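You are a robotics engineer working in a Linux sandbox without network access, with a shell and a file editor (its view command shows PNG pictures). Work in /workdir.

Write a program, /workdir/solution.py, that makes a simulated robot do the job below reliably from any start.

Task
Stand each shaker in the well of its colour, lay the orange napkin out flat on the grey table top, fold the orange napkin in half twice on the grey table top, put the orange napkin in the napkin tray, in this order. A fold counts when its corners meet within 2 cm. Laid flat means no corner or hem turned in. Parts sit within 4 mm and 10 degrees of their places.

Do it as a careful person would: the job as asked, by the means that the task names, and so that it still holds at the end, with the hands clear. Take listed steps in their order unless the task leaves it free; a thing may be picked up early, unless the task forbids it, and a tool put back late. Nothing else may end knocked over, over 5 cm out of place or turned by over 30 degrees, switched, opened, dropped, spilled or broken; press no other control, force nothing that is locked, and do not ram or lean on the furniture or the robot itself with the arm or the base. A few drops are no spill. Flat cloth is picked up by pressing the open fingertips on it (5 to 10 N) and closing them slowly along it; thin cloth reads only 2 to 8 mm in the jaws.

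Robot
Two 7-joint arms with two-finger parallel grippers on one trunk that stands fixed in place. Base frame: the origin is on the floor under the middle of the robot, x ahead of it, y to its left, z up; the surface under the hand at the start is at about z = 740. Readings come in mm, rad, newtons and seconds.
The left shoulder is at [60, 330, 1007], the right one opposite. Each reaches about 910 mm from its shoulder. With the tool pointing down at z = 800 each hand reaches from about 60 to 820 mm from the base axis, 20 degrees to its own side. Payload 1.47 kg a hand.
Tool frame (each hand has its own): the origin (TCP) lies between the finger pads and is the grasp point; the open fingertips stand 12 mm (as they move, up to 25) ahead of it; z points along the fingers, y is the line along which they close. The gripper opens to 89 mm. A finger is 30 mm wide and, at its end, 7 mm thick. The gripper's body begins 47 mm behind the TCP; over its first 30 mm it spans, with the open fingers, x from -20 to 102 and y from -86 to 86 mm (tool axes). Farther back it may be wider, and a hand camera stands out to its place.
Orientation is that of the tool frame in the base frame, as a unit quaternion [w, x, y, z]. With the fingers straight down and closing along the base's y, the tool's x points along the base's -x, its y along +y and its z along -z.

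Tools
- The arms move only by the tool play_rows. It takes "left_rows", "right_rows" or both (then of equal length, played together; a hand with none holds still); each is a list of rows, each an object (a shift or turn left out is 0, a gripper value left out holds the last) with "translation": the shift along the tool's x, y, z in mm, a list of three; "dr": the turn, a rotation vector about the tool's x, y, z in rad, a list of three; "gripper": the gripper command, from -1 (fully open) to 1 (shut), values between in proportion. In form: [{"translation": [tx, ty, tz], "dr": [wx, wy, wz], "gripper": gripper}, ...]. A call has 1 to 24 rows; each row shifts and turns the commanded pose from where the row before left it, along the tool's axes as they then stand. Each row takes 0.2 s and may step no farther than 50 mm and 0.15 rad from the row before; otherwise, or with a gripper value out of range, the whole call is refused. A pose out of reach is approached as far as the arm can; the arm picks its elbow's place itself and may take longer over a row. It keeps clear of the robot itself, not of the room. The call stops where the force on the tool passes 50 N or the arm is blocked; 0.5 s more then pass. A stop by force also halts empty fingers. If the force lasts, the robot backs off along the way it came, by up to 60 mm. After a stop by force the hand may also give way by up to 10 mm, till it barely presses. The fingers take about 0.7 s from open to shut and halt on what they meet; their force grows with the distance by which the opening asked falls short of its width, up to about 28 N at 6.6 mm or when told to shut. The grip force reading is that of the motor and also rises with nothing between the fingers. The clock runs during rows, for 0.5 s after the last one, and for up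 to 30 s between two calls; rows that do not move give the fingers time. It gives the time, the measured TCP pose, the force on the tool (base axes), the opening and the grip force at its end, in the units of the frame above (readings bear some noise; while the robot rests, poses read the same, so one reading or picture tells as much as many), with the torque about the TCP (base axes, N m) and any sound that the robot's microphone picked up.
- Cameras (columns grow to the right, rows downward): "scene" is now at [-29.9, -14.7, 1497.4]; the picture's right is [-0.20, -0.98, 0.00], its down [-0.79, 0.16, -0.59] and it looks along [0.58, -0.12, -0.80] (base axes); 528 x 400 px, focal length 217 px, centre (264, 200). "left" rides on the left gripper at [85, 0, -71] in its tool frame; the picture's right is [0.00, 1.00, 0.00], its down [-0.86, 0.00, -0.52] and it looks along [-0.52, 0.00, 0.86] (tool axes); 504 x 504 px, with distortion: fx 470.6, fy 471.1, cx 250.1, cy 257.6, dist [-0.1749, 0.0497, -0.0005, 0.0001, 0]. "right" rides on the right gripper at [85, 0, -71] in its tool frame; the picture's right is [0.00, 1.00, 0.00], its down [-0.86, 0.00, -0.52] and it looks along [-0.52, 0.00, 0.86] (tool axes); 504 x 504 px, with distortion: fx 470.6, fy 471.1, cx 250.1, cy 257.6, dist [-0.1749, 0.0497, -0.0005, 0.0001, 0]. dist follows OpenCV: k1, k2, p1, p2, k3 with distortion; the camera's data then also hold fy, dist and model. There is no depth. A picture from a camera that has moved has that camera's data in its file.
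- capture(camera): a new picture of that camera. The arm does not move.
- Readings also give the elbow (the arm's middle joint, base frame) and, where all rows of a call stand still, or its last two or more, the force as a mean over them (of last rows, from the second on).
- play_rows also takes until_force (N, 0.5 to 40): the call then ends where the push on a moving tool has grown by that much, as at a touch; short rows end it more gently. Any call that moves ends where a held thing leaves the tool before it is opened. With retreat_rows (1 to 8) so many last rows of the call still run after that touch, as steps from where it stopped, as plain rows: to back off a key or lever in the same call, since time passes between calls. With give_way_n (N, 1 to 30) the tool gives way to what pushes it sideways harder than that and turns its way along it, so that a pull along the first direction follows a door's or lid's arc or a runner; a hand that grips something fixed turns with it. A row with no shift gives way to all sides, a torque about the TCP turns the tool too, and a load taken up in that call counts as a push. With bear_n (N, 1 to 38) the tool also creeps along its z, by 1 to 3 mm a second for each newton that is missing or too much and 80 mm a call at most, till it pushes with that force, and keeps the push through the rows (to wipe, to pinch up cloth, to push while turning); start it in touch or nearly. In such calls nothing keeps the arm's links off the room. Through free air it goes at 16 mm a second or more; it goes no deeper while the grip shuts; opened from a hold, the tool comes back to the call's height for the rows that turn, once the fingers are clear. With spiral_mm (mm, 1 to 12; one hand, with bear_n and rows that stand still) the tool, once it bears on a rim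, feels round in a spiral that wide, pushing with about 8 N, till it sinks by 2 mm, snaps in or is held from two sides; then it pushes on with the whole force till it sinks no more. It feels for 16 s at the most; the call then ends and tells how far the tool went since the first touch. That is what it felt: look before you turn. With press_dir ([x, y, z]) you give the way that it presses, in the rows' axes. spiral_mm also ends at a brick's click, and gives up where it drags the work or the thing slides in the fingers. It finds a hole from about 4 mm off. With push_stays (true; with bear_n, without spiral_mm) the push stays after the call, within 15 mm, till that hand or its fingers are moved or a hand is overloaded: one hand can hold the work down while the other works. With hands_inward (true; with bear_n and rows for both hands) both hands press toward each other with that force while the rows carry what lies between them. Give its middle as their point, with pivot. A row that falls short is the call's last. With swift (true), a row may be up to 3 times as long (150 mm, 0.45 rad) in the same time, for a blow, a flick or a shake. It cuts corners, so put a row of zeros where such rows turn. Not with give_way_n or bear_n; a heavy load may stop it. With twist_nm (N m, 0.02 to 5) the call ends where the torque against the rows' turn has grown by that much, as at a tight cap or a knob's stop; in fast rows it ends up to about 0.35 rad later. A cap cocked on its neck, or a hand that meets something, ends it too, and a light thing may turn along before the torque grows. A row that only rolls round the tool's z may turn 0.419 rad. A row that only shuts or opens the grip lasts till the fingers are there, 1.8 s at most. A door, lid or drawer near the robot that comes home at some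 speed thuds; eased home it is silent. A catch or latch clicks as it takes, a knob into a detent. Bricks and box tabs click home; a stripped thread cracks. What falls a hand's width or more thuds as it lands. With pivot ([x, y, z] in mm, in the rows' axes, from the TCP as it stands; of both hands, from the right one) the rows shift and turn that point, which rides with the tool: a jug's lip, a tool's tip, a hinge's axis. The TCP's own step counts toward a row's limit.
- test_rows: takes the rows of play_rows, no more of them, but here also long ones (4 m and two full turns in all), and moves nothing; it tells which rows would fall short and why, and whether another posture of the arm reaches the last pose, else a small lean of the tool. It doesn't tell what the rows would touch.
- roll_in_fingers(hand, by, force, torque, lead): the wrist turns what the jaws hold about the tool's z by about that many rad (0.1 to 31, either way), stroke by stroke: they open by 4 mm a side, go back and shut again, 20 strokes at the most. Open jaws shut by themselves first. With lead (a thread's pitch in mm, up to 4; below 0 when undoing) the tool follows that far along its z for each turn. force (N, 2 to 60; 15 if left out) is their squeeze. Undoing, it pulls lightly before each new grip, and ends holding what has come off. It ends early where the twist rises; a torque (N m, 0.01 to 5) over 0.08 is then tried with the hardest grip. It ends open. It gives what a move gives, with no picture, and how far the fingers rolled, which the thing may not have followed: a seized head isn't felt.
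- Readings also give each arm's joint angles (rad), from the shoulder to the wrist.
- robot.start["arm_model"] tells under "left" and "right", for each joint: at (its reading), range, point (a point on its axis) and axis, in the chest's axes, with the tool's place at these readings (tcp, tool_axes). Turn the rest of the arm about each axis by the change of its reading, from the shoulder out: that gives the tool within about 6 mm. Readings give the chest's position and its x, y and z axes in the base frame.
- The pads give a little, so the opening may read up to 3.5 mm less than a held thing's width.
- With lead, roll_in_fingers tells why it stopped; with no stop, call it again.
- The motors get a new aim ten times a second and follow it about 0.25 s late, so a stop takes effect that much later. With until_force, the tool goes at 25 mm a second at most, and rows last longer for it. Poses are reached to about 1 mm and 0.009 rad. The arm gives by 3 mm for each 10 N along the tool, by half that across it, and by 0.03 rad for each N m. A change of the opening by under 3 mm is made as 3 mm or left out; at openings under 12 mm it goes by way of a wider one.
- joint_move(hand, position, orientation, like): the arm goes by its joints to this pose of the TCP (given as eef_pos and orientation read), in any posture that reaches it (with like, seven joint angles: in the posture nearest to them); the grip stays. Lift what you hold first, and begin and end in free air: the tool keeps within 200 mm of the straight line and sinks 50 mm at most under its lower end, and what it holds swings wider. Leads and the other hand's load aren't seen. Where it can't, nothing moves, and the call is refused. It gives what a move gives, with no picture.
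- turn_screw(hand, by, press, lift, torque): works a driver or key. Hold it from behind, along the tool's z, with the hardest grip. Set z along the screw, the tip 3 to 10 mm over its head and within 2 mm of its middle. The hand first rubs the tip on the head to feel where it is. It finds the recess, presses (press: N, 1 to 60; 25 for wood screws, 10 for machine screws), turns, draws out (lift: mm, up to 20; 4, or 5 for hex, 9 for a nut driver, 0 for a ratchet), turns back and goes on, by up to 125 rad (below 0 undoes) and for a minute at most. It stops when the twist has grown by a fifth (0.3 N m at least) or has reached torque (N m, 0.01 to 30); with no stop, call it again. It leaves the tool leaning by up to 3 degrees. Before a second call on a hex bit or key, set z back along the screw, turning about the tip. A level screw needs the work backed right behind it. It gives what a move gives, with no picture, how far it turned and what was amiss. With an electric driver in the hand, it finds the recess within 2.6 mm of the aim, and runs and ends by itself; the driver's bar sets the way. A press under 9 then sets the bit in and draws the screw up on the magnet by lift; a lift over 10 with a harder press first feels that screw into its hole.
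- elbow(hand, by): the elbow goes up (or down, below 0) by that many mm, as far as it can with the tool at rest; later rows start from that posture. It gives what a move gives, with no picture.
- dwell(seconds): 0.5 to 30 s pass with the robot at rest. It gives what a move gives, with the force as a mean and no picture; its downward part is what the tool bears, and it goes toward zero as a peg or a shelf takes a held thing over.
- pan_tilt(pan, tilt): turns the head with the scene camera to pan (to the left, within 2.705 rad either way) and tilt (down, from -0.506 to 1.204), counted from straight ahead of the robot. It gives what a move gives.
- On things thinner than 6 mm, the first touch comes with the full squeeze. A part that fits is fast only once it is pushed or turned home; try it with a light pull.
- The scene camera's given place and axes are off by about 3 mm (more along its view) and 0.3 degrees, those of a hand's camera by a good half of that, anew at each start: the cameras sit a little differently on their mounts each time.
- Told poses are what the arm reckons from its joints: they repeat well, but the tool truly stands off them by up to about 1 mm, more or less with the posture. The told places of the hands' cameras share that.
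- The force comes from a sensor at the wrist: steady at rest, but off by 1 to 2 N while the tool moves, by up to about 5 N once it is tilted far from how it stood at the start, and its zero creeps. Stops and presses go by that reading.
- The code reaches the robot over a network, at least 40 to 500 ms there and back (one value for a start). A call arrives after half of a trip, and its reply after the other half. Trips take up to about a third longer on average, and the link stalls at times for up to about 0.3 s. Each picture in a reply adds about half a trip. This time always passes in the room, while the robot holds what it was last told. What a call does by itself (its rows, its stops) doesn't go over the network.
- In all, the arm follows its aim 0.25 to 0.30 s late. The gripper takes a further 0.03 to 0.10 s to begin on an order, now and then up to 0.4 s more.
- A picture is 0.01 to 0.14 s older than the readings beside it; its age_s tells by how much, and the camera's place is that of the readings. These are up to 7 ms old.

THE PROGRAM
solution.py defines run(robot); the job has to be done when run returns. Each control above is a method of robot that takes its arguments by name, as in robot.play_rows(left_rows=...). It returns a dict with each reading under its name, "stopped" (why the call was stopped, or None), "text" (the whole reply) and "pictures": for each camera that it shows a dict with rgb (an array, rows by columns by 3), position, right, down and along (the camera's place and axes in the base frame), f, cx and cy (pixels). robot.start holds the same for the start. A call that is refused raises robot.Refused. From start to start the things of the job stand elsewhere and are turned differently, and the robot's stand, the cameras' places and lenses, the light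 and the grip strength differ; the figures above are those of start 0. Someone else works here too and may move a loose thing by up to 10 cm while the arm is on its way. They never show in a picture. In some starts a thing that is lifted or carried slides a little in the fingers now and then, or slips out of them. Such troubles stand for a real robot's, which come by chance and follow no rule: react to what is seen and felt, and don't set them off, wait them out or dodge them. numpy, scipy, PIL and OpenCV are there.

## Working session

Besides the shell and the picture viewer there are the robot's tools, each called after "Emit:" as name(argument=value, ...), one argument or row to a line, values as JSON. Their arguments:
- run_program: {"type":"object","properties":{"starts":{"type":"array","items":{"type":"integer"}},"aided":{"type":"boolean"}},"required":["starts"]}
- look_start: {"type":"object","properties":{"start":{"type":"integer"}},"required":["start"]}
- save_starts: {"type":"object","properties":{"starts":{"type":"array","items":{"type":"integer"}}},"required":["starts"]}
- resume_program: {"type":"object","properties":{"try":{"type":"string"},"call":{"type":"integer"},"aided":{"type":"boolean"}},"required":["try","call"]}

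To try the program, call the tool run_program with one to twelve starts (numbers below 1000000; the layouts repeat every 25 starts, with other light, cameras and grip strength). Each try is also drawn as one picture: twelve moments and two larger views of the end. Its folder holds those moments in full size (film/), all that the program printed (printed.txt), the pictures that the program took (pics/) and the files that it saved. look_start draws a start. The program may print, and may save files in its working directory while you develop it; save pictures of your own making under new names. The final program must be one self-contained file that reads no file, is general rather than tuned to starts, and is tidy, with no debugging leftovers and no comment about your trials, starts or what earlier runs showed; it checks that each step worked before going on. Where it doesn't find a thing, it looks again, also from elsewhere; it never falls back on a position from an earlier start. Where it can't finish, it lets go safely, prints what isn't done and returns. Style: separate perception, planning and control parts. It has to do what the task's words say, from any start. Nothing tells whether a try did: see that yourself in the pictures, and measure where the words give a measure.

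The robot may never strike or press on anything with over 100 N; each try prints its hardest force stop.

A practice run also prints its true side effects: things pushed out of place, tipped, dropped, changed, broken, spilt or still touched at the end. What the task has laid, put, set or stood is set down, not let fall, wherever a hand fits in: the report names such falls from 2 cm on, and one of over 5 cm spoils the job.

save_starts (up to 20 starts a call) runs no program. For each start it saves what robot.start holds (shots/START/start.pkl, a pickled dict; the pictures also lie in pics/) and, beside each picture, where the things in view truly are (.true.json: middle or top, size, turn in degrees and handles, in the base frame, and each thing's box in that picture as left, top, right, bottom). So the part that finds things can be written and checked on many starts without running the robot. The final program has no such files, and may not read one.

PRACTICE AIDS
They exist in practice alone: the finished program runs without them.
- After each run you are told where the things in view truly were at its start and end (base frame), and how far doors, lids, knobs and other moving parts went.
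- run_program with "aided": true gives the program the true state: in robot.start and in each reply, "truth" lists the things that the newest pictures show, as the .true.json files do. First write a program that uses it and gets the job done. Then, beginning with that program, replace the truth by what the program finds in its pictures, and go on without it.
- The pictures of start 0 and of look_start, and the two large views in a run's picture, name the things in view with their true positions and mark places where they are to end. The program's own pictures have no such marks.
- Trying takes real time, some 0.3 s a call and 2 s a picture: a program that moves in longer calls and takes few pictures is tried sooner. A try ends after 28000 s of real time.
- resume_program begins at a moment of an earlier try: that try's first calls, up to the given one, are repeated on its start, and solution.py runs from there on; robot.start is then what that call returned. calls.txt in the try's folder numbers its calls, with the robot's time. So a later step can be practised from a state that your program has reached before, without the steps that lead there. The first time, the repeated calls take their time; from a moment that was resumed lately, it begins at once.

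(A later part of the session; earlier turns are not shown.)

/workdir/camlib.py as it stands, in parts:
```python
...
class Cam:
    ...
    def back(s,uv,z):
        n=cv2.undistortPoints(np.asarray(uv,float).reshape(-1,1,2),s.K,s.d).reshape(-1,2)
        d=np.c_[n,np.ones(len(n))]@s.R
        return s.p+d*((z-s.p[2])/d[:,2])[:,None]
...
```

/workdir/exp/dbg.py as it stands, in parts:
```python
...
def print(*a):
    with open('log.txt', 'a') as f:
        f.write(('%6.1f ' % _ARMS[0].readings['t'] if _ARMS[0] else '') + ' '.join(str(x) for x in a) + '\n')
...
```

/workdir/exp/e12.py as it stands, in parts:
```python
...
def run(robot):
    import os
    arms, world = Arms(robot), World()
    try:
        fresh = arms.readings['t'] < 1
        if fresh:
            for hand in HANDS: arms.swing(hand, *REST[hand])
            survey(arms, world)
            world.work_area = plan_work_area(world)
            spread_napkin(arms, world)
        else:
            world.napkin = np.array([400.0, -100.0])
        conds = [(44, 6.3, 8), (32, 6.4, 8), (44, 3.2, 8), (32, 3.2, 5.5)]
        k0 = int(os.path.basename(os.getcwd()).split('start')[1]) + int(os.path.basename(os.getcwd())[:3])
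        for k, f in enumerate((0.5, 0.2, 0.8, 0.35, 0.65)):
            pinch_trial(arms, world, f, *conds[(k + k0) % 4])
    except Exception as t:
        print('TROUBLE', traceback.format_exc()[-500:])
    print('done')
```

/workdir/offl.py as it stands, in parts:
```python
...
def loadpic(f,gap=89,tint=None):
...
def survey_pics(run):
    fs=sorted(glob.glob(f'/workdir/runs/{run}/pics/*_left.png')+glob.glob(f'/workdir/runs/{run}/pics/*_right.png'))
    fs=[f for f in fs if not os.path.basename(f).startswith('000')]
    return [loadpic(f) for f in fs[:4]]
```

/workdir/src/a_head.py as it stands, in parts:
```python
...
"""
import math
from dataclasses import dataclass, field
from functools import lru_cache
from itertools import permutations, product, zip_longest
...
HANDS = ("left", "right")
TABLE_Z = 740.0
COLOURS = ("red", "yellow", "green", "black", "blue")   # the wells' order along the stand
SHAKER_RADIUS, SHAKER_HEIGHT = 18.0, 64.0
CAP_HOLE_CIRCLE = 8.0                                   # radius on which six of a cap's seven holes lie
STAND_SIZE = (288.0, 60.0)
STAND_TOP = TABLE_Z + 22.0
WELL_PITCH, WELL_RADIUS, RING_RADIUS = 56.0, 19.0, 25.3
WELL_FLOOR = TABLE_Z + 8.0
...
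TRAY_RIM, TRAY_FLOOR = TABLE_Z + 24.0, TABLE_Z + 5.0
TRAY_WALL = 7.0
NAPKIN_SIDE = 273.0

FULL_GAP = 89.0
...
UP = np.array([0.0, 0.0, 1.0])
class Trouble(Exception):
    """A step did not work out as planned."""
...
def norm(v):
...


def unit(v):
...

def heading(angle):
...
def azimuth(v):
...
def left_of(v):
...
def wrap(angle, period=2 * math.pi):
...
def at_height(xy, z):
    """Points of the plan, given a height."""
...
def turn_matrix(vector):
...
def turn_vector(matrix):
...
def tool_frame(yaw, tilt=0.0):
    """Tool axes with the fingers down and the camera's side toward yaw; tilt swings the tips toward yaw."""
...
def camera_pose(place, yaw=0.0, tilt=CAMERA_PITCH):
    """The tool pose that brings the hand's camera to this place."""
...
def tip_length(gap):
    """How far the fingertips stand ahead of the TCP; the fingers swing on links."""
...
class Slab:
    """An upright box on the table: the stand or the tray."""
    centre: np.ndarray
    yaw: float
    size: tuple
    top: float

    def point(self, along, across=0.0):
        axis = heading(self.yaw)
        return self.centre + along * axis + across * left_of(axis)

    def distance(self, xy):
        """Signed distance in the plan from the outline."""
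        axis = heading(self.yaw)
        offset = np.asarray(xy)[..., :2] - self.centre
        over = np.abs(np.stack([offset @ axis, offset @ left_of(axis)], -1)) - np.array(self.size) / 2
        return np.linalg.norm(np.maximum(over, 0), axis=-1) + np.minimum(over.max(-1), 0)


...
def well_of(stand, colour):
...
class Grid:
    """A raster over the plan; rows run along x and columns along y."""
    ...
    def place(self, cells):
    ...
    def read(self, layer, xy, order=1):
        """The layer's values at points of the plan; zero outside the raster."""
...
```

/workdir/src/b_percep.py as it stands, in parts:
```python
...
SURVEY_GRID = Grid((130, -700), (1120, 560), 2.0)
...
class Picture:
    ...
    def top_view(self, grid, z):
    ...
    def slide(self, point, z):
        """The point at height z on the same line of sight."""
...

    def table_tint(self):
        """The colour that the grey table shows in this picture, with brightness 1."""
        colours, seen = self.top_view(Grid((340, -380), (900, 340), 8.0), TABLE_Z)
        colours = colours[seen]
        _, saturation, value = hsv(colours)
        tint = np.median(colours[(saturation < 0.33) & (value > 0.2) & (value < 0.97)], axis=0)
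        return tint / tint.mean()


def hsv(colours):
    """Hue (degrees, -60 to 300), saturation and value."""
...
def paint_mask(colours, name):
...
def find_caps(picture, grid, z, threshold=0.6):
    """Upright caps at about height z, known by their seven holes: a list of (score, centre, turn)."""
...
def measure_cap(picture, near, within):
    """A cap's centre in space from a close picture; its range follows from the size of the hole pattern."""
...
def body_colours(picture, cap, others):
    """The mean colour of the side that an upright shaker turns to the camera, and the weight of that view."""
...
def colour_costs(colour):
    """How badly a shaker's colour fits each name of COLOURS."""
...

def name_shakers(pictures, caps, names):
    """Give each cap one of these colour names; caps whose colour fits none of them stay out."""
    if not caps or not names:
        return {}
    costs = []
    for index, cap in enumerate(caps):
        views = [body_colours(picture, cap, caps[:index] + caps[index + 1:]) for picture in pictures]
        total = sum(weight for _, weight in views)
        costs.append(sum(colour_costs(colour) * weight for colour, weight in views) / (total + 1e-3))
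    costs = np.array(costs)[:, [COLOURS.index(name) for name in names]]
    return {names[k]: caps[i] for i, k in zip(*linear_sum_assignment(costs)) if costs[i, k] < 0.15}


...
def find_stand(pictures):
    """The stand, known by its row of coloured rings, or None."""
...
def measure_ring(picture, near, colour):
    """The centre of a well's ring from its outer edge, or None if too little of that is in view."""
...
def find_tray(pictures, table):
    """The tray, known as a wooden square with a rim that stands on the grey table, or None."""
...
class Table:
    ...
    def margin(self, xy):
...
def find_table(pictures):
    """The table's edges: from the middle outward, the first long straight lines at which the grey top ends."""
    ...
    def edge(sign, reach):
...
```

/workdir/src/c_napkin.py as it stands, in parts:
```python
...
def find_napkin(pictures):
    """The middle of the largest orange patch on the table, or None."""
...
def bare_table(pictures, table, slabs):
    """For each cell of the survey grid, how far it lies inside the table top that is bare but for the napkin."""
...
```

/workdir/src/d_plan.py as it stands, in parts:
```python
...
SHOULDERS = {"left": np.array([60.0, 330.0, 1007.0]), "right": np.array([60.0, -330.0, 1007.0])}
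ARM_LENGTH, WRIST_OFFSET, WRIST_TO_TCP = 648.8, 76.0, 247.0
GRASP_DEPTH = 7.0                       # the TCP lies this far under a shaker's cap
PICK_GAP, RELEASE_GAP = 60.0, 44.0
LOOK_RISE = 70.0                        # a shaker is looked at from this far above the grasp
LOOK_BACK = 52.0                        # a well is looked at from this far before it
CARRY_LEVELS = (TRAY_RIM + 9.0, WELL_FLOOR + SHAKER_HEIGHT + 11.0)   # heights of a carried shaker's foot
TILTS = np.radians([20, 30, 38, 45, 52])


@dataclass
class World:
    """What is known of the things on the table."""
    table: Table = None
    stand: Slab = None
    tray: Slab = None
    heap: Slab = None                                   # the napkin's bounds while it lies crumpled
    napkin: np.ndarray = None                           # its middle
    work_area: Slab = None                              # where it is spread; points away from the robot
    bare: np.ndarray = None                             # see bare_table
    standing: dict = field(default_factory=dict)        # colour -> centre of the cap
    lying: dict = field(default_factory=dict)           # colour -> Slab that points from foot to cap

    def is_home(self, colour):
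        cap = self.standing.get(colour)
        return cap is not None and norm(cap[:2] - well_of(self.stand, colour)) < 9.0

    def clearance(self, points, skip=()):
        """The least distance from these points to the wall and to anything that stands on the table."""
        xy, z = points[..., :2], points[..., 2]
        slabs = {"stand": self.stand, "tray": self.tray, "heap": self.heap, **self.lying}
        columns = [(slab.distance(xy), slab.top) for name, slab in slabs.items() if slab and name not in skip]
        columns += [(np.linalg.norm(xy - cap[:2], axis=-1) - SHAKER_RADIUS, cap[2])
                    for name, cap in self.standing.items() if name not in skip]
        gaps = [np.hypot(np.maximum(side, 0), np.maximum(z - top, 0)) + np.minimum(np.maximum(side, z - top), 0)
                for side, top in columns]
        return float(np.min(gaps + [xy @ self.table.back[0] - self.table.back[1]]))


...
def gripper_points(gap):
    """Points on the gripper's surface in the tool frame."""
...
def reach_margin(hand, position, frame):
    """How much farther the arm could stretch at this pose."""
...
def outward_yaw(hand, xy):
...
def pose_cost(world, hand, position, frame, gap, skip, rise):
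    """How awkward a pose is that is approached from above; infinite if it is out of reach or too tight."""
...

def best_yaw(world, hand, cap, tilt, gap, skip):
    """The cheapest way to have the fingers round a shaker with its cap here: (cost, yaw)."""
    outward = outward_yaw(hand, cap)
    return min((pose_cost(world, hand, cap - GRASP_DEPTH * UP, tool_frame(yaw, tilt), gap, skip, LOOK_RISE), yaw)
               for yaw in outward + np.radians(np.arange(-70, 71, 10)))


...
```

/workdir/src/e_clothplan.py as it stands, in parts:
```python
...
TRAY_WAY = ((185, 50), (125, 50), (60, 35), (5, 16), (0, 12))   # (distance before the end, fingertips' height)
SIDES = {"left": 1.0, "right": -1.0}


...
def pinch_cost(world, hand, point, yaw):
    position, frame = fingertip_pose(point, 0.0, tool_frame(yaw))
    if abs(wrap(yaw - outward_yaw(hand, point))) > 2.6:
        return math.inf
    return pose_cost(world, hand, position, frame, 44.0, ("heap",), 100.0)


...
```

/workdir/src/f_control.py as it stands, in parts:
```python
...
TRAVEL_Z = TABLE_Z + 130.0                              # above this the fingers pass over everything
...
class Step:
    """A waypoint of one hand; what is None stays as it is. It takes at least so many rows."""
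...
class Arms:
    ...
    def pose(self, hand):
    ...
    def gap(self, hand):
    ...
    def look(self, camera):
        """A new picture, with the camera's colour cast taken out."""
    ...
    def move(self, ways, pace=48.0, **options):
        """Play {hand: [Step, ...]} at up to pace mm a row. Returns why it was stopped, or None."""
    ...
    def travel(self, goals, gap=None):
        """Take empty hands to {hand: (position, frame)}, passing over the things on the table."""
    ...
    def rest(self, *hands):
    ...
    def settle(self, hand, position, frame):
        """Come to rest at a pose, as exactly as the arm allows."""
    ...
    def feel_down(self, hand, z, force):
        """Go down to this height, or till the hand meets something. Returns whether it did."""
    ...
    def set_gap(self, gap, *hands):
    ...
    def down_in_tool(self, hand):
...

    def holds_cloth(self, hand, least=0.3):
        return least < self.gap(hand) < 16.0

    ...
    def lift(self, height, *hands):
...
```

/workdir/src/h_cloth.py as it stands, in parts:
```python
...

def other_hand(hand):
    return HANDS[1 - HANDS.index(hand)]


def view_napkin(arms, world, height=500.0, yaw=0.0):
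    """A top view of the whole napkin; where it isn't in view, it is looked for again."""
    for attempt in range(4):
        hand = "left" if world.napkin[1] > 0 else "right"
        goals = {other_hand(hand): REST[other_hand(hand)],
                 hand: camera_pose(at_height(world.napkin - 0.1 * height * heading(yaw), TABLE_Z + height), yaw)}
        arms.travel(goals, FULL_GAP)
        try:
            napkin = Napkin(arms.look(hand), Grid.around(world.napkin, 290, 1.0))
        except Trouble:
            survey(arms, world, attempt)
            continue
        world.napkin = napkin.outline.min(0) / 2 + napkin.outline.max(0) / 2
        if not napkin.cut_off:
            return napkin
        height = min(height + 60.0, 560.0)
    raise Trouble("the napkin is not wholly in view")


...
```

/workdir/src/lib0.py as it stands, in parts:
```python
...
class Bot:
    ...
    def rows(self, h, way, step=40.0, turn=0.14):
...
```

View /workdir/m0.png

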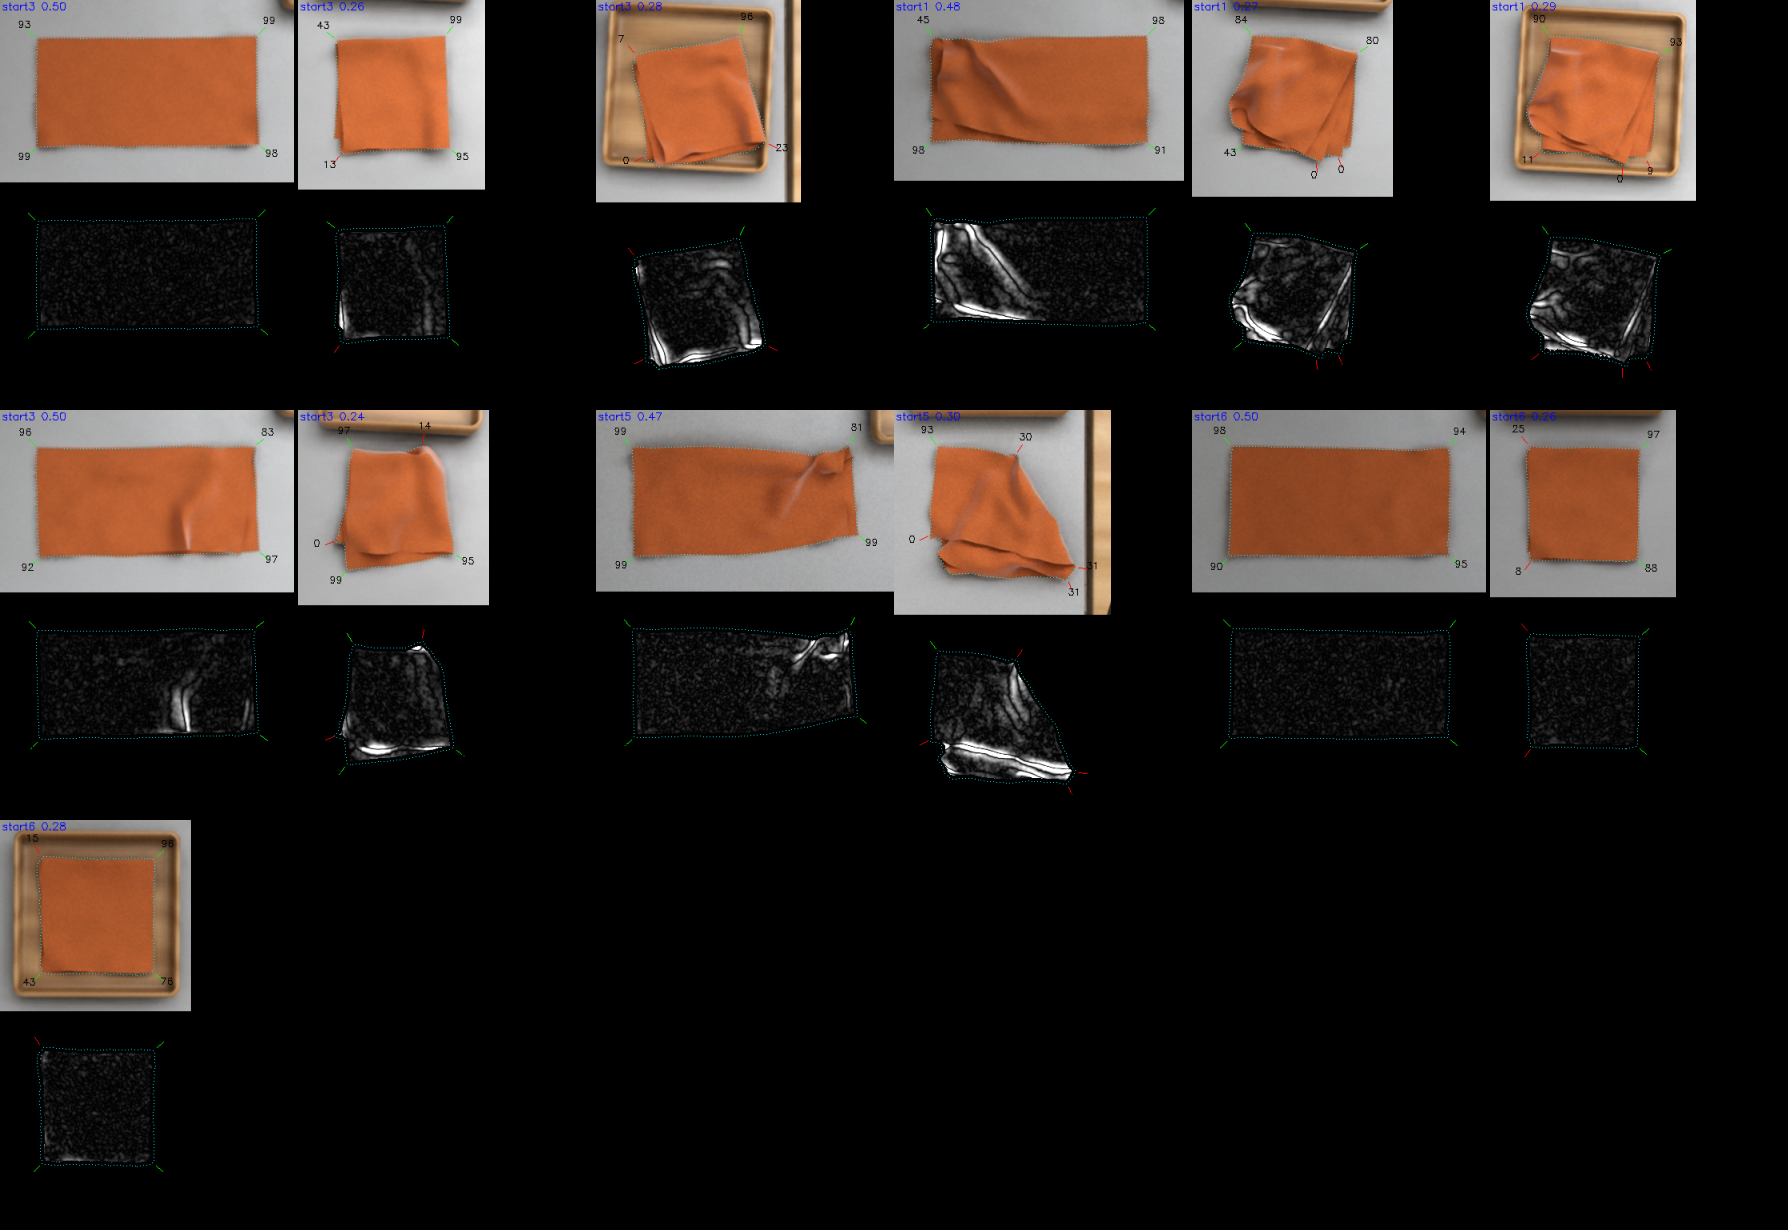

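```bash
cd /workdir; rm -rf src_bak2; cp -r src src_bak2; python3 - <<'EOF'
import re
def sub(path, old, new, count=1):
    s=open(path).read()
    assert old in s, (path, old[:60])
    open(path,'w').write(s.replace(old,new,count))

# ---------- geometry
sub('src/a_head.py','import math\nfrom dataclasses import dataclass, field\n','import copy\nimport math\nfrom dataclasses import dataclass, field, replace\n')
sub('src/a_head.py','''"""An upright box on the table: the stand or the tray."""''','''"""An upright box on the table, such as the stand or the tray."""''')
sub('src/a_head.py','''    def distance(self, xy):
        """Signed distance in the plan from the outline."""''','''    def outline(self):
        """Points all round its edge."""
        shares = np.linspace(-0.5, 0.5, 17)
        return np.array([self.point(*np.multiply(pair, self.size)) for share in shares for end in (-0.5, 0.5)
                         for pair in ((share, end), (end, share))])

    def moved(self, shift, turn):
        return replace(self, centre=self.centre + shift, yaw=self.yaw + turn)

    def distance(self, xy):
        """Signed distance in the plan from the outline."""''')

# ---------- perception
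sub('src/b_percep.py','''    def table_tint(self):''','''    def seen_from(self, origin, axes):
        """The same picture, with its geometry given in another frame; axes holds that frame's axes as rows."""
        other = copy.copy(self)
        other.place, other.axes = axes @ (self.place - origin), self.axes @ axes.T
        return other

    def table_tint(self):''')
sub('src/b_percep.py','''def name_shakers(pictures, caps, names):
    """Give each cap one of these colour names; caps whose colour fits none of them stay out."""
    if not caps or not names:
        return {}
    costs = []
    for index, cap in enumerate(caps):
        views = [body_colours(picture, cap, caps[:index] + caps[index + 1:]) for picture in pictures]
        total = sum(weight for _, weight in views)
        costs.append(sum(colour_costs(colour) * weight for colour, weight in views) / (total + 1e-3))
    costs = np.array(costs)[:, [COLOURS.index(name) for name in names]]
    return {names[k]: caps[i] for i, k in zip(*linear_sum_assignment(costs)) if costs[i, k] < 0.15}
''','''def name_shakers(pictures, caps, known):
    """Give the caps their colours' names; known tells where each colour has last stood."""
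    costs = np.zeros((len(caps), len(COLOURS)))
    for index, cap in enumerate(caps):
        views = [body_colours(picture, cap, caps[:index] + caps[index + 1:]) for picture in pictures]
        costs[index] = sum(colour_costs(colour) * weight for colour, weight in views) / (sum(w for _, w in views) + 1e-3)
        costs[index] -= [name in known and norm(known[name][:2] - cap[:2]) < 12.0 for name in COLOURS]
    return {COLOURS[k]: caps[i] for i, k in zip(*linear_sum_assignment(costs)) if costs[i, k] < 0.5}


def standing_caps(pictures, table, stand):
    """The caps of all upright shakers in these pictures, each from the view most nearly above it."""
    found = []
    for picture in pictures:
        for _, xy, _ in find_caps(picture, Grid.around(picture.place, 290, 0.8), TABLE_Z + SHAKER_HEIGHT, 0.65):
            cap = at_height(xy, TABLE_Z + SHAKER_HEIGHT)
            if stand.distance(cap) < 0:
                cap = picture.slide(cap, WELL_FLOOR + SHAKER_HEIGHT)
            if table.margin(cap) > 0:
                found.append((norm(cap[:2] - picture.place[:2]), cap))
    caps = []
    for _, cap in sorted(found, key=lambda entry: entry[0]):
        if all(norm(cap[:2] - other[:2]) > 25 for other in caps):
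            caps.append(cap)
    return caps


def find_lying(pictures, colour, table, stand):
    """A shaker that lies on its side, known by its filling, or None. Which end is the cap is left open."""
    best_score, best = 0.5, None
    patch = Grid.around((0, 0), 45, 1.5).xy
    for picture in pictures:
        grid = Grid.around(picture.place, 300, 1.5)
        colours, seen = picture.top_view(grid, TABLE_Z + SHAKER_RADIUS)
        value = hsv(colours)[2]
        filling = value < 0.5 * np.median(value[seen]) if colour == "black" else paint_mask(colours, colour)
        on_stand = picture.slide(at_height(grid.xy, TABLE_Z + SHAKER_RADIUS), STAND_TOP)[..., :2]
        filling &= seen & (np.linalg.norm(on_stand - well_of(stand, colour), axis=-1) > RING_RADIUS + 2)
        usable = ndimage.minimum_filter(seen, 45, mode="constant") & (table.margin(grid.xy) > 10)
        for yaw in np.radians(np.arange(0, 180, 4)):
            depth = Slab(np.zeros(2), yaw, FILLING_SIZE, 0.0).distance(patch)
            inside, around = depth < -1.0, (depth > 1.0) & (depth < 8.0)
            score = usable * cv2.filter2D(filling.astype(np.float32), -1, inside / inside.sum() - around / around.sum())
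            if score.max() > best_score:
                best_score = score.max()
                centre = at_height(grid.place(np.unravel_index(score.argmax(), score.shape)), TABLE_Z + SHAKER_RADIUS)
                raised = picture.slide(centre, STAND_TOP + SHAKER_RADIUS)
                centre = raised if stand.distance(raised) < 0 else centre
                best = Slab(centre[:2], float(yaw), (SHAKER_HEIGHT + 10, 2 * SHAKER_RADIUS), centre[2] + SHAKER_RADIUS)
    return best


def lying_cap(picture, shaker):
    """The centre of the cap's face, if the picture shows one at the end to which this lying shaker points."""
    axis = at_height(heading(shaker.yaw), 0.0)
    axes = np.array([UP, np.cross(axis, UP), axis])
    face = at_height(shaker.point(SHAKER_HEIGHT / 2), shaker.top - SHAKER_RADIUS)
    caps = find_caps(picture.seen_from(face, axes), Grid.around((0, 0), 28, 0.5), 0.0, 0.55)
    return picture.slide(face + caps[0][1] @ axes[:2], face[2])[:2] if caps else None
''')
sub('src/a_head.py','''STAND_SIZE = (288.0, 60.0)''','''FILLING_SIZE, FILLING_OFFSET = (50.0, 34.0), 5.0        # the filling's middle lies this far toward the foot
STAND_SIZE = (288.0, 60.0)''')
sub('src/a_head.py','TRAY_WALL = 7.0\n','')

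s=open('src/d_plan.py').read()
s=s.replace('''TILTS = np.radians([20, 30, 38, 45, 52])
''','''TILTS = np.radians([20, 30, 38, 45, 52])
LYING_TILT = -0.44                      # of the tool as it takes a lying shaker; it then turns by a right angle
WIDE_GAP = 82.0
''')
s=s.replace('''    heap: Slab = None                                   # the napkin's bounds while it lies crumpled
    napkin: np.ndarray = None                           # its middle
    work_area: Slab = None                              # where it is spread; points away from the robot
    bare: np.ndarray = None                             # see bare_table
    standing: dict = field(default_factory=dict)        # colour -> centre of the cap
    lying: dict = field(default_factory=dict)           # colour -> Slab that points from foot to cap
''','''    bare: np.ndarray = None                             # see bare_table
    standing: dict = field(default_factory=dict)        # colour -> centre of the cap
    lying: dict = field(default_factory=dict)           # colour -> Slab
    stand_shifts: list = field(default_factory=list)    # the (shift, turn) of the stand that are yet to be undone
    napkin: np.ndarray = None                           # its middle
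    work_area: Slab = None                              # where it is spread; points away from the robot
    folds: int = 0                                      # made since it last lay flat
''')
s=s.replace('< 9.0\n\n    def clearance','< 6.0\n\n    def clearance')
s=s.replace('"tray": self.tray, "heap": self.heap, **self.lying','"tray": self.tray, **self.lying')
i=s.index('def best_yaw(')
s=s[:i]+'''def shaker_rims(centre, axis):
    """Points on both rims of a shaker."""
    across = unit(np.cross(axis, (0.3, 0.5, 0.7)))
    return np.array([centre + end * SHAKER_HEIGHT * axis + SHAKER_RADIUS * turn_matrix(k * math.pi / 6 * axis) @ across
                     for end in (-0.5, 0.5) for k in range(12)])


def is_free(world, colour, poses, load, gap, room):
    """Whether the gripper and its load, points in the tool frame, keep this room on a way through these poses."""
    points = np.vstack([gripper_points(gap), load])
    for (start, frame), (end, last) in zip(poses, poses[1:]):
        turn = turn_vector(frame.T @ last)
        for share in np.linspace(0, 1, int(norm(end - start) / 10 + norm(turn) * 8) + 2):
            if world.clearance(start + share * (end - start) + points @ (frame @ turn_matrix(share * turn)).T, (colour,)) < room:
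                return False
    return True


def free_spots(world, near):
    """Bare places within easy reach of both hands, the nearest first."""
    spots = Grid((440, -180), (660, 180), 24.0).xy.reshape(-1, 2)
    spots = [spot for spot in spots[SURVEY_GRID.read(world.bare, spots) > 45.0]
             if norm(spot - world.napkin) > 170.0 and world.clearance(at_height(spot, TABLE_Z)) > 50.0]
    return sorted(spots, key=lambda spot: norm(spot - near))[::2][:12]


# ---- standing shakers --------------------------------------------------------------------------------

def best_yaw(world, hand, cap, tilt, gap, skip):
    """The cheapest way to have the fingers round a shaker with its cap here: (cost, yaw)."""
    outward = outward_yaw(hand, cap)
    return min((pose_cost(world, hand, cap - GRASP_DEPTH * UP, tool_frame(yaw, tilt), gap, skip, LOOK_RISE), yaw)
               for yaw in outward + np.radians(np.arange(-70, 71, 10)))


@dataclass
class Transfer:
    """How one hand takes a standing shaker and sets it down."""
    cost: float
    hand: str
    tilt: float
    pick_yaw: float
    place_yaw: float
    target: np.ndarray      # where its cap is to be


def plan_transfer(world, colour, target):
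    """The best transfer of a standing shaker to where its cap shall be, or None."""
    best = None
    for hand, tilt in product(HANDS, TILTS):
        pick_cost, pick_yaw = best_yaw(world, hand, world.standing[colour], tilt, PICK_GAP, (colour,))
        place_cost, place_yaw = best_yaw(world, hand, target, tilt, RELEASE_GAP, (colour,))
        crossing = max(0.0, -SIDES[hand] * (world.standing[colour][1] + target[1]) / 2)
        cost = pick_cost + place_cost + 1.5 * tilt ** 2 + crossing / 100.0
        if cost < (best.cost if best else math.inf):
            best = Transfer(cost, hand, float(tilt), pick_yaw, place_yaw, target)
    return best


def plan_aside(world, colour):
    """A transfer of a standing shaker to a free spot of the table, or None."""
    spots = free_spots(world, world.standing[colour][:2])[:3]
    return next(filter(None, (plan_transfer(world, colour, at_height(spot, TABLE_Z + SHAKER_HEIGHT)) for spot in spots)), None)


def seated_cap(stand, colour):
    return at_height(well_of(stand, colour), WELL_FLOOR + SHAKER_HEIGHT)


def well_in_reach(stand, colour, margin=16.0):
    cap = seated_cap(stand, colour)
    return any(reach_margin(hand, cap - GRASP_DEPTH * UP, tool_frame(outward_yaw(hand, cap), TILTS[-1])) > margin
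               for hand in HANDS)


def plan_carry(world, colour, start, plan):
    """The lowest free way for a held shaker, as tool poses; the last but one is where its well is looked at."""
    before = plan.target[:2] - LOOK_BACK * heading(plan.place_yaw)
    side = left_of(unit(before - start[:2]))
    yaws = (plan.pick_yaw, (plan.pick_yaw + plan.place_yaw) / 2, plan.place_yaw, plan.place_yaw)
    ways = [[(at_height(xy, level + SHAKER_HEIGHT - GRASP_DEPTH), tool_frame(yaw, plan.tilt)) for xy, yaw in
             zip((start, (start[:2] + before) / 2 + bend * side, before, plan.target), yaws)]
            for level in CARRY_LEVELS for bend in (0, 40, -40, 80, -80)]
    load = shaker_rims((GRASP_DEPTH - SHAKER_HEIGHT / 2) * UP, UP) @ tool_frame(0.0, plan.tilt)
    return next((way for way in ways if is_free(world, colour, way, load, 2 * SHAKER_RADIUS, 8.0)), ways[5])


# ---- lying shakers -----------------------------------------------------------------------------------

@dataclass
class Carry:
    """How one hand takes a lying shaker: the first pose is the grasp, the last that at which it is set down."""
    hand: str
    width: float            # of the shaker between the fingers
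    poses: list


def cap_ends(shaker):
    """The two ways in which a lying shaker may point, each as a Slab that runs from foot to cap."""
    return [shaker.moved(FILLING_OFFSET * heading(shaker.yaw + flip), flip) for flip in (0.0, math.pi)]


def carry_options(world, colour, shaker, hand, grasp, width, tilts, end_height):
    """Free carries from this grasp to free spots; the tool goes from the first tilt to the second."""
    position, frame = grasp
    swing = wrap(azimuth(frame[:, 0]) - outward_yaw(hand, position))
    if abs(swing) > 2.75 or pose_cost(world, hand, position, frame, min(width + 24, WIDE_GAP), (colour,), LOOK_RISE) == math.inf:
        return
    centre = at_height(shaker.centre, shaker.top - SHAKER_RADIUS)
    offset = (centre - position) @ frame
    load = (shaker_rims(centre, at_height(heading(shaker.yaw), 0.0)) - position) @ frame
    for level, spot in product((TABLE_Z + 62.0, TABLE_Z + 125.0), free_spots(world, shaker.centre)):
        yaw = outward_yaw(hand, spot)
        stops = [(at_height(shaker.centre, level), frame),
                 (at_height((shaker.centre + spot) / 2, level), tool_frame(yaw + swing / 2, tilts[0] / 2)),
                 (at_height(spot, level), tool_frame(yaw)),
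                 (at_height(spot, TABLE_Z + 62.0), tool_frame(yaw, tilts[1])),
                 (at_height(spot, TABLE_Z + end_height), tool_frame(yaw, tilts[1]))]
        poses = [(place - axes @ offset, axes) for place, axes in stops]
        if is_free(world, colour, poses, load, width, 5.0):
            yield abs(swing), Carry(hand, width, [grasp] + poses)
            return


def plan_stand_up(world, colour, shaker):
    """Take a lying shaker from its cap's side and turn it upright; None if that cannot be done."""
    grasp = at_height(shaker.point(12.0), shaker.top - 4.0), tool_frame(shaker.yaw, LYING_TILT)
    options = [option for hand in HANDS for option in carry_options(
        world, colour, shaker, hand, grasp, 2 * SHAKER_RADIUS, (LYING_TILT, LYING_TILT + math.pi / 2), SHAKER_HEIGHT / 2)]
    return min(options, key=lambda option: option[0])[1] if options else None


def plan_relay(world, colour):
    """Take a lying shaker across or by its ends, and lay it down in the open; None if that cannot be done."""
    shaker = world.lying[colour]
    for tilt, quarter, hand in product((0.0, 0.35, 0.7), range(4), HANDS):
        frame = tool_frame(shaker.yaw + quarter * math.pi / 2, tilt)
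        width = SHAKER_HEIGHT if quarter % 2 else 2 * SHAKER_RADIUS
        grasp = at_height(shaker.centre, shaker.top - SHAKER_RADIUS) - (11.0 + 5.0 * tilt) * frame[:, 2], frame
        for swing, carry in carry_options(world, colour, shaker, hand, grasp, width, (tilt, tilt), SHAKER_RADIUS):
            if swing < 1.7:
                return carry
    return None


# ---- stand -------------------------------------------------------------------------------------------

def plan_stand_grip(world, shift, turn):
    """The hand and its two poses that slide the stand by its near end, or None if anything is in the way."""
    stand = world.stand
    seated = tuple(colour for colour, cap in world.standing.items() if stand.distance(cap) < 0)
    for share in (1.0, 0.5):
        outline = stand.moved(share * shift, share * turn).outline()
        fresh = outline[stand.distance(outline) > 20.0]
        if (world.clearance(at_height(outline, TABLE_Z), ("stand",) + seated) < 6.0
                or np.any(SURVEY_GRID.read(world.bare, fresh) < 2.0)):
            return None
    flip = math.pi * (heading(stand.yaw) @ stand.centre < 0)
    options = []
    for hand, tilt in product(HANDS, TILTS):
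        height = TABLE_Z + 4.0 + tip_length(STAND_SIZE[1]) * math.cos(tilt) + 16.0 * math.sin(tilt)
        start, end = ((at_height(slab.centre - (STAND_SIZE[0] / 2 - 12.0) * heading(slab.yaw + flip), height),
                       tool_frame(slab.yaw + flip, tilt)) for slab in (stand, stand.moved(shift, turn)))
        cost = pose_cost(world, hand, *start, WIDE_GAP, ("stand",), LOOK_RISE)
        cost += pose_cost(world, hand, *end, WIDE_GAP, ("stand",) + seated, LOOK_RISE)
        options.append((cost, hand, start, end))
    cost, *grip = min(options, key=lambda option: option[0])
    return grip if cost < math.inf else None


def plan_stand_shift(world):
    """The least (shift, turn) of the stand that brings its empty wells within reach, or None."""
    empty = [colour for colour in COLOURS if not world.is_home(colour)]
    shifts = product(Grid((-120, -100), (20, 100), 10.0).xy.reshape(-1, 2), np.radians(np.arange(-24, 25, 4)))
    for shift, turn in sorted(shifts, key=lambda pair: norm(pair[0]) + 100 * abs(pair[1])):
        moved = world.stand.moved(shift, turn)
        if all(well_in_reach(moved, colour, 26.0) for colour in empty) and plan_stand_grip(world, shift, turn):
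            return shift, float(turn)
    return None


'''
s=s.replace('''ARM_LENGTH, WRIST''','''SIDES = {"left": 1.0, "right": -1.0}
ARM_LENGTH, WRIST''')
open('src/d_plan.py','w').write(s)
sub('src/e_clothplan.py','SIDES = {"left": 1.0, "right": -1.0}\n','')
sub('src/e_clothplan.py','44.0, ("heap",), 100.0','44.0, (), 100.0')
EOF
cat > src/g_shakers.py <<'EOF'
# ======================================================================================================
# The job's steps
# ======================================================================================================

SURVEYS = (     # places of the hands' cameras; each further set is used only while something is missing
    ({"left": (410, 110, 1270), "right": (410, -310, 1270)}, {"left": (720, 110, 1270), "right": (700, -320, 1270)}),
    ({"left": (540, 320, 1290), "right": (540, -60, 1290)}, {"left": (700, 380, 1270), "right": (690, -90, 1270)}),
)


def other_hand(hand):
    return HANDS[1 - HANDS.index(hand)]


def interpret(world, above, slanted):
    """Renew what is known from pictures of the whole table. Returns the names of what they do not show."""
    world.table = world.table or find_table(above)
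    found = {"stand": find_stand(above), "tray": find_tray(above, world.table), "napkin": find_napkin(above)}
    missing = [name for name, thing in found.items() if thing is None]
    for name in found.keys() - missing:
        setattr(world, name, found[name])
    if world.stand is None:
        return missing
    world.standing = name_shakers(above + [slanted], standing_caps(above, world.table, world.stand), world.standing)
    lying = {colour: find_lying(above, colour, world.table, world.stand) for colour in COLOURS if colour not in world.standing}
    world.lying = {colour: shaker for colour, shaker in lying.items() if shaker}
    world.bare = bare_table(above, world.table, [slab for slab in (world.stand, world.tray) if slab])
    return missing + [f"{colour} shaker" for colour, shaker in lying.items() if not shaker]


def survey(arms, world):
    """Look over the whole table, from more places if anything is not seen."""
    arms.rest()
    slanted, above = arms.look("scene"), []
    for stations in SURVEYS:
        for station in stations:
            arms.travel({hand: camera_pose(place) for hand, place in station.items()}, FULL_GAP)
            above += [arms.look(hand) for hand in station]
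        missing = interpret(world, above, slanted)
        if not missing:
            return
    raise Trouble("not in view: " + ", ".join(missing))


# ---- shakers -----------------------------------------------------------------------------------------

def grip_rigid(arms, hand, position, frame, width, name):
    """From above this pose, lower the open fingers round a thing and shut them on it."""
    arms.move({hand: [Step(position + 42 * UP, frame)]})
    if arms.feel_down(hand, position[2], 4.0):
        raise Trouble(f"the fingers met something on their way round the {name}")
    arms.move({hand: [Step(gap=width + 4), Step(gap=0.0), Step()]})
    if not arms.holds(hand, width):
        raise Trouble(f"the {name} is not in the fingers")


def set_down(arms, hand, z):
    """Lower the held shaker till it rests, at about this height of the TCP, and leave it."""
    arms.move({hand: [Step(at_height(arms.position(hand), min(arms.position(hand)[2], z + 22.0)))]}, pace=25.0)
    arms.feel_down(hand, z - 12.0, 4.0)
    arms.set_gap(arms.gap(hand) + 12.0, hand)
    arms.lift(50.0, hand)


def grasp_shaker(arms, world, colour, plan):
    """Take a standing shaker after a close look at it."""
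    hand, cap, frame = plan.hand, world.standing.pop(colour), tool_frame(plan.pick_yaw, plan.tilt)
    arms.rest(other_hand(hand))
    arms.travel({hand: (cap + (LOOK_RISE - GRASP_DEPTH) * UP, frame)}, PICK_GAP)
    caps = find_caps(arms.look(hand), Grid.around(cap, 24, 0.5), cap[2])
    if not caps:
        raise Trouble(f"the {colour} shaker is not where it stood")
    grip_rigid(arms, hand, at_height(caps[0][1], cap[2] - GRASP_DEPTH), frame, 2 * SHAKER_RADIUS, f"{colour} shaker")


def held_cap(arms, hand, picture, colour):
    cap = measure_cap(picture, arms.position(hand) + GRASP_DEPTH * UP, 12)
    if cap is None or not arms.holds(hand, 2 * SHAKER_RADIUS):
        raise Trouble(f"the {colour} shaker has left the fingers")
    return cap


def seat_shaker(arms, world, colour, hand, height_error):
    """From the place before its well, look at the well and at the held shaker and put the one in the other."""
    picture = arms.look(hand)
    picture.place[2] -= height_error
    position, frame = arms.pose(hand)
    foot_to_tcp = position - held_cap(arms, hand, picture, colour) + SHAKER_HEIGHT * UP
    well = measure_ring(picture, well_of(world.stand, colour), colour)
    if well is None:
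        raise Trouble(f"the {colour} well is not where it was")
    arms.move({hand: [Step(at_height(well + foot_to_tcp[:2], position[2]))]}, pace=25.0)
    arms.settle(hand, at_height(well, STAND_TOP + 5) + foot_to_tcp, frame)
    floor = WELL_FLOOR + foot_to_tcp[2]
    arms.feel_down(hand, floor - 6, 4.0)
    for search in ({}, {"spiral_mm": 4.0}):
        if arms.position(hand)[2] > floor + 8:
            arms.move({hand: [Step(rows=8)]}, bear_n=8.0, press_dir=arms.down_in_tool(hand), **search)
    if arms.position(hand)[2] > floor + 8:
        raise Trouble(f"the {colour} shaker does not enter its well")
    arms.set_gap(RELEASE_GAP, hand)
    arms.lift(40.0, hand)
    world.standing[colour] = at_height(well, WELL_FLOOR + SHAKER_HEIGHT)


def bring_home(arms, world, colour, plan):
    """Carry a standing shaker to its well; if it cannot be seated, it is put back."""
    hand, cap = plan.hand, world.standing[colour]
    grasp_shaker(arms, world, colour, plan)
    start = arms.position(hand)
    way = [Step(*pose) for pose in plan_carry(world, colour, start, plan)[:-1]]
    height_error = held_cap(arms, hand, arms.look(hand), colour)[2] - cap[2]
    try:
        arms.move({hand: way + [Step()]}, pace=30.0)
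        seat_shaker(arms, world, colour, hand, height_error)
    except Trouble:
        if arms.holds(hand, 2 * SHAKER_RADIUS):
            arms.move({hand: [Step(at_height(arms.position(hand), way[-1].position[2]))] + way[::-1]}, pace=30.0)
            set_down(arms, hand, start[2])
        raise


def put_aside(arms, world, colour, plan):
    """Stand a shaker on a free spot of the table."""
    grasp_shaker(arms, world, colour, plan)
    way = plan_carry(world, colour, arms.position(plan.hand), plan)
    if arms.move({plan.hand: [Step(*pose) for pose in way]}, pace=30.0):
        raise Trouble(f"the {colour} shaker has not got to the free spot")
    set_down(arms, plan.hand, plan.target[2] - GRASP_DEPTH)


def carry_lying(arms, colour, carry):
    grip_rigid(arms, carry.hand, *carry.poses[0], carry.width, f"{colour} shaker")
    if arms.move({carry.hand: [Step(*pose) for pose in carry.poses[1:-1]]}, pace=30.0):
        raise Trouble(f"the {colour} shaker has not got to the free spot")
    set_down(arms, carry.hand, carry.poses[-1][0][2])


def hover_over(arms, carry):
    position, frame = carry.poses[0]
    arms.rest(other_hand(carry.hand))
    arms.travel({carry.hand: (position + LOOK_RISE * UP, frame)}, min(carry.width + 24.0, WIDE_GAP))


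def stand_up(arms, world, colour):
    """Find the cap of a lying shaker and turn it upright; one that lies badly is first laid down in the open."""
    for shaker in cap_ends(world.lying[colour]):
        if carry := plan_stand_up(world, colour, shaker):
            hover_over(arms, carry)
            face = lying_cap(arms.look(carry.hand), shaker)
            if face is not None:
                shift = at_height(face - shaker.point(SHAKER_HEIGHT / 2), 0.0)
                carry.poses[:2] = [(position + shift, frame) for position, frame in carry.poses[:2]]
                return carry_lying(arms, colour, carry)
    carry = plan_relay(world, colour)
    if carry is None:
        raise Trouble(f"the {colour} shaker lies where no hand can take it")
    hover_over(arms, carry)
    return carry_lying(arms, colour, carry)


def slide_stand(arms, world, shift, turn):
    """Take the stand by its near end and slide it over the table."""
    grip = plan_stand_grip(world, shift, turn)
    if grip is None:
        raise Trouble("the stand cannot be slid")
    hand, start, end = grip
    arms.rest(other_hand(hand))
    arms.travel({hand: (start[0] + LOOK_RISE * UP, start[1])}, WIDE_GAP)
    grip_rigid(arms, hand, *start, STAND_SIZE[1], "stand")
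    stopped = arms.move({hand: [Step(*end, rows=16)]}, pace=6.0, until_force=20.0)
    arms.set_gap(WIDE_GAP, hand)
    arms.lift(70.0, hand)
    if stopped:
        raise Trouble("the stand has met something")


def seat_standing_shakers(arms, world):
    """Seat the shakers, those of the far wells first; one that cannot go straight to its well is set aside."""
    while todo := [colour for colour in COLOURS if not world.is_home(colour)]:
        todo.sort(key=lambda c: -min(norm(well_of(world.stand, c) - shoulder[:2]) for shoulder in SHOULDERS.values()))
        astray = [colour for colour in todo if world.stand.distance(world.standing[colour]) < 0]
        plans = ((c, plan_transfer(world, c, seated_cap(world.stand, c))) for c in ([] if astray else todo))
        if chosen := next(((colour, plan) for colour, plan in plans if plan), None):
            bring_home(arms, world, *chosen)
            continue
        plans = ((colour, plan_aside(world, colour)) for colour in astray or todo)
        if chosen := next(((colour, plan) for colour, plan in plans if plan), None):
            return put_aside(arms, world, *chosen)
        raise Trouble("no hand can take the shakers that are left")
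    return None


def shaker_round(arms, world):
    """Look, and do what is due next for the shakers. Returns whether they are all home."""
    survey(arms, world)
    todo = [colour for colour in COLOURS if not world.is_home(colour)]
    if world.lying:
        stand_up(arms, world, next(iter(world.lying)))
    elif not all(well_in_reach(world.stand, colour) for colour in todo):
        shift = plan_stand_shift(world)
        if shift is None:
            raise Trouble("the far wells cannot be brought within reach")
        slide_stand(arms, world, *shift)
        world.stand_shifts.append(shift)
    elif todo:
        seat_standing_shakers(arms, world)
    elif world.stand_shifts:
        shift, turn = world.stand_shifts.pop()
        slide_stand(arms, world, -shift, -turn)
    else:
        return True
    return False


def free_hands(arms):
    """Set down whatever rigid thing a hand still holds, and draw the hands up."""
    for hand in HANDS:
        if arms.position(hand)[2] < TRAVEL_Z + 30.0:
            if arms.is_gripping(hand):
                arms.feel_down(hand, TABLE_Z + 24.0, 4.0)
            arms.set_gap(max(arms.gap(hand) + 12.0, RELEASE_GAP), hand)
            arms.lift(50.0, hand)


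def stand_shakers(arms, world):
    for _ in range(16):
        try:
            if shaker_round(arms, world):
                return
        except Trouble as trouble:
            print(f"Trying again: {trouble}")
            free_hands(arms)
    raise Trouble("the shakers do not all get into their wells")


EOF
python3 - <<'EOF'
def sub(path, old, new, count=1):
    s=open(path).read()
    assert old in s, (path, old[:60])
    open(path,'w').write(s.replace(old,new,count))
sub('/workdir/src/f_control.py','''    def holds_cloth(''','''    def holds(self, hand, width):
        return abs(self.gap(hand) - width) < 5.0

    def is_gripping(self, hand):
        return self.gap(hand) > 20.0 and self.readings[hand + "_grasp_force"] > 8.0

    def holds_cloth(''')
sub('/workdir/src/h_cloth.py','''def other_hand(hand):
    return HANDS[1 - HANDS.index(hand)]


''','')
sub('/workdir/src/h_cloth.py','survey(arms, world, attempt)','survey(arms, world)')
EOF
cat > t8.py <<'EOF'
from offl import *
for run in ['007_start18','007_start23']:
    P=survey_pics(run); w=World(); t0=time.time()
    print(interpret(w,P,loadpic(f'runs/{run}/pics/000_scene.png')), time.time()-t0, w.stand, w.tray)
    t0=time.time(); sh=plan_stand_shift(w); print(sh, time.time()-t0)
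    print(plan_stand_grip(w,*sh))
    w.stand=w.stand.moved(*sh)
    for c in COLOURS:
        t=plan_transfer(w,c,seated_cap(w.stand,c)); print(c,t)
    print(free_spots(w,np.array([600,0])))
    w.standing={c:seated_cap(w.stand,c) for c in COLOURS}
    print(plan_stand_grip(w,-sh[0],-sh[1]))
P=[loadpic('runs/025_start1/pics/'+n) for n in '094_left 095_right 097_left 098_right'.split()]
w=World(); t0=time.time(); print(interpret(w,P,loadpic('runs/025_start1/pics/092_scene')), time.time()-t0, w.lying, w.standing)
for s in cap_ends(w.lying['red']):
    t0=time.time(); c=plan_stand_up(w,'red',s); print(s,c and (c.hand,[p for p,_ in c.poses]),time.time()-t0)
t0=time.time(); c=plan_relay(w,'red'); print(c and (c.hand,c.width,[p for p,_ in c.poses]),time.time()-t0)
EOF
python3 t8.py | sed 's/array//g' | cut -c1-420
```

```text
[] 2.614159107208252 Slab(centre=([880., 114.]), yaw=0.7853981633974483, size=(288.0, 60.0), top=762.0) Slab(centre=([ 688., -169.]), yaw=0.0, size=(196.0, 196.0), top=764.0)
(([-30.,   0.]), 0.2792526803190927) 0.18321967124938965
['right', (([786.7,  20.7, 769.9]), ([[ 0.6,  0.7,  0.4],
       [ 0.6, -0.7,  0.4],
       [ 0.5,  0. , -0.9]])), (([786. ,  -1.4, 769.9]), ([[ 0.4,  0.9,  0.2],
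       [ 0.8, -0.5,  0.4],
       [ 0.5,  0. , -0.9]]))]
red Transfer(cost=0.43227412730160275, hand='left', tilt=0.5235987755982988, pick_yaw=-0.401046332113294, place_yaw=-0.40334837738799423, target=([795.7,  16. , 812. ]))
yellow Transfer(cost=0.638123410103824, hand='left', tilt=0.5235987755982988, pick_yaw=-0.49080532214982675, place_yaw=-0.33431502494485393, target=([822.9,  65. , 812. ]))
green Transfer(cost=0.9636356445747118, hand='left', tilt=0.6632251157578453, pick_yaw=-0.3952000978315583, place_yaw=-0.2668945849374209, target=([850., 114., 812.]))
black Transfer(cost=1.2707673932899903, hand='left', tilt=0.7853981633974483, pick_yaw=-0.324842462359413, place_yaw=-0.2016179948827655, target=([877.1, 163. , 812. ]))
blue Transfer(cost=1.5087520024363796, hand='left', tilt=0.9075712110370514, pick_yaw=-0.10423495213014031, place_yaw=-0.13891097693090085, target=([904.3, 212. , 812. ]))
[([608., -12.]), ([584.,  12.]), ([632.,  36.]), ([536.,  36.]), ([512.,  36.]), ([488.,  36.]), ([488.,  60.]), ([488.,  84.]), ([464.,  60.]), ([512., 132.]), ([440.,  36.]), ([440.,  60.])]
None
[] 2.12725830078125 Slab(centre=([864.2, 116.3]), yaw=5.681046715241543, size=(288.0, 60.0), top=762.0) Slab(centre=([ 711.4, -217.9]), yaw=-0.030293723715760557, size=(196.0, 196.0), top=764.0)
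(([-70., -90.]), -0.2792526803190927) 1.5698151588439941
['left', (([755.4, 191. , 768.9]), ([[ 0.8, -0.6,  0.3],
       [-0.5, -0.8, -0.2],
       [ 0.3,  0. , -0.9]])), (([710.2, 128.1, 768.9]), ([[ 0.6, -0.8,  0.2],
       [-0.7, -0.6, -0.3],
       [ 0.3,  0. , -0.9]]))]
red Transfer(cost=0.18277045187202515, hand='left', tilt=0.3490658503988659, pick_yaw=-0.4275512992763074, place_yaw=-0.3167552289175029, target=([722.9, 112.7, 812. ]))
yellow Transfer(cost=0.18277045187202515, hand='left', tilt=0.3490658503988659, pick_yaw=-0.6174360618012895, place_yaw=-0.3569605786246808, target=([758.5,  69.5, 812. ]))
green Transfer(cost=0.41123351671205655, hand='left', tilt=0.5235987755982988, pick_yaw=-0.27036346608340533, place_yaw=-0.39226117611780736, target=([794.2,  26.3, 812. ]))
black Transfer(cost=1.0258709143604972, hand='right', tilt=0.7853981633974483, pick_yaw=0.6433019490561226, place_yaw=0.38627357335112017, target=([829.8, -16.9, 812. ]))
blue Transfer(cost=1.9445144261683898, hand='right', tilt=0.9075712110370514, pick_yaw=0.882604875941862, place_yaw=0.32330900836305493, target=([865.4, -60.1, 812. ]))
[([536., -36.]), ([512., -36.]), ([584., 108.]), ([560., 108.]), ([584., 132.]), ([464.,  12.]), ([512., 108.]), ([464.,  36.]), ([464.,  60.]), ([464.,  84.]), ([440.,  12.]), ([440., -36.])]
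None
[] 4.111868619918823 {'red': Slab(centre=([ 773.4, -120.8]), yaw=2.443460952792061, size=(74.0, 36.0), top=776.0)} {'green': ([817.9, -12.4, 812. ]), 'black': ([ 517.5, -164.4,  804. ]), 'yellow': ([832.6, -65.3, 812. ]), 'blue': ([566.7, -34.4, 804. ])}
Slab(centre=([ 769.6, -117.6]), yaw=2.443460952792061, size=(74.0, 36.0), top=776.0) None 0.8944499492645264
Slab(centre=([ 777.2, -124. ]), yaw=5.585053606381854, size=(74.0, 36.0), top=776.0) None 0.0002384185791015625
('right', 64.0, [([ 770.6, -124.1,  770. ]), ([ 770.6, -124.1,  814. ]), ([ 712.9, -127.7,  814.6]), ([ 656. , -132. ,  814.8]), ([ 651.9, -133.4,  814. ]), ([ 651.9, -133.4,  770. ])]) 0.05552864074707031
```

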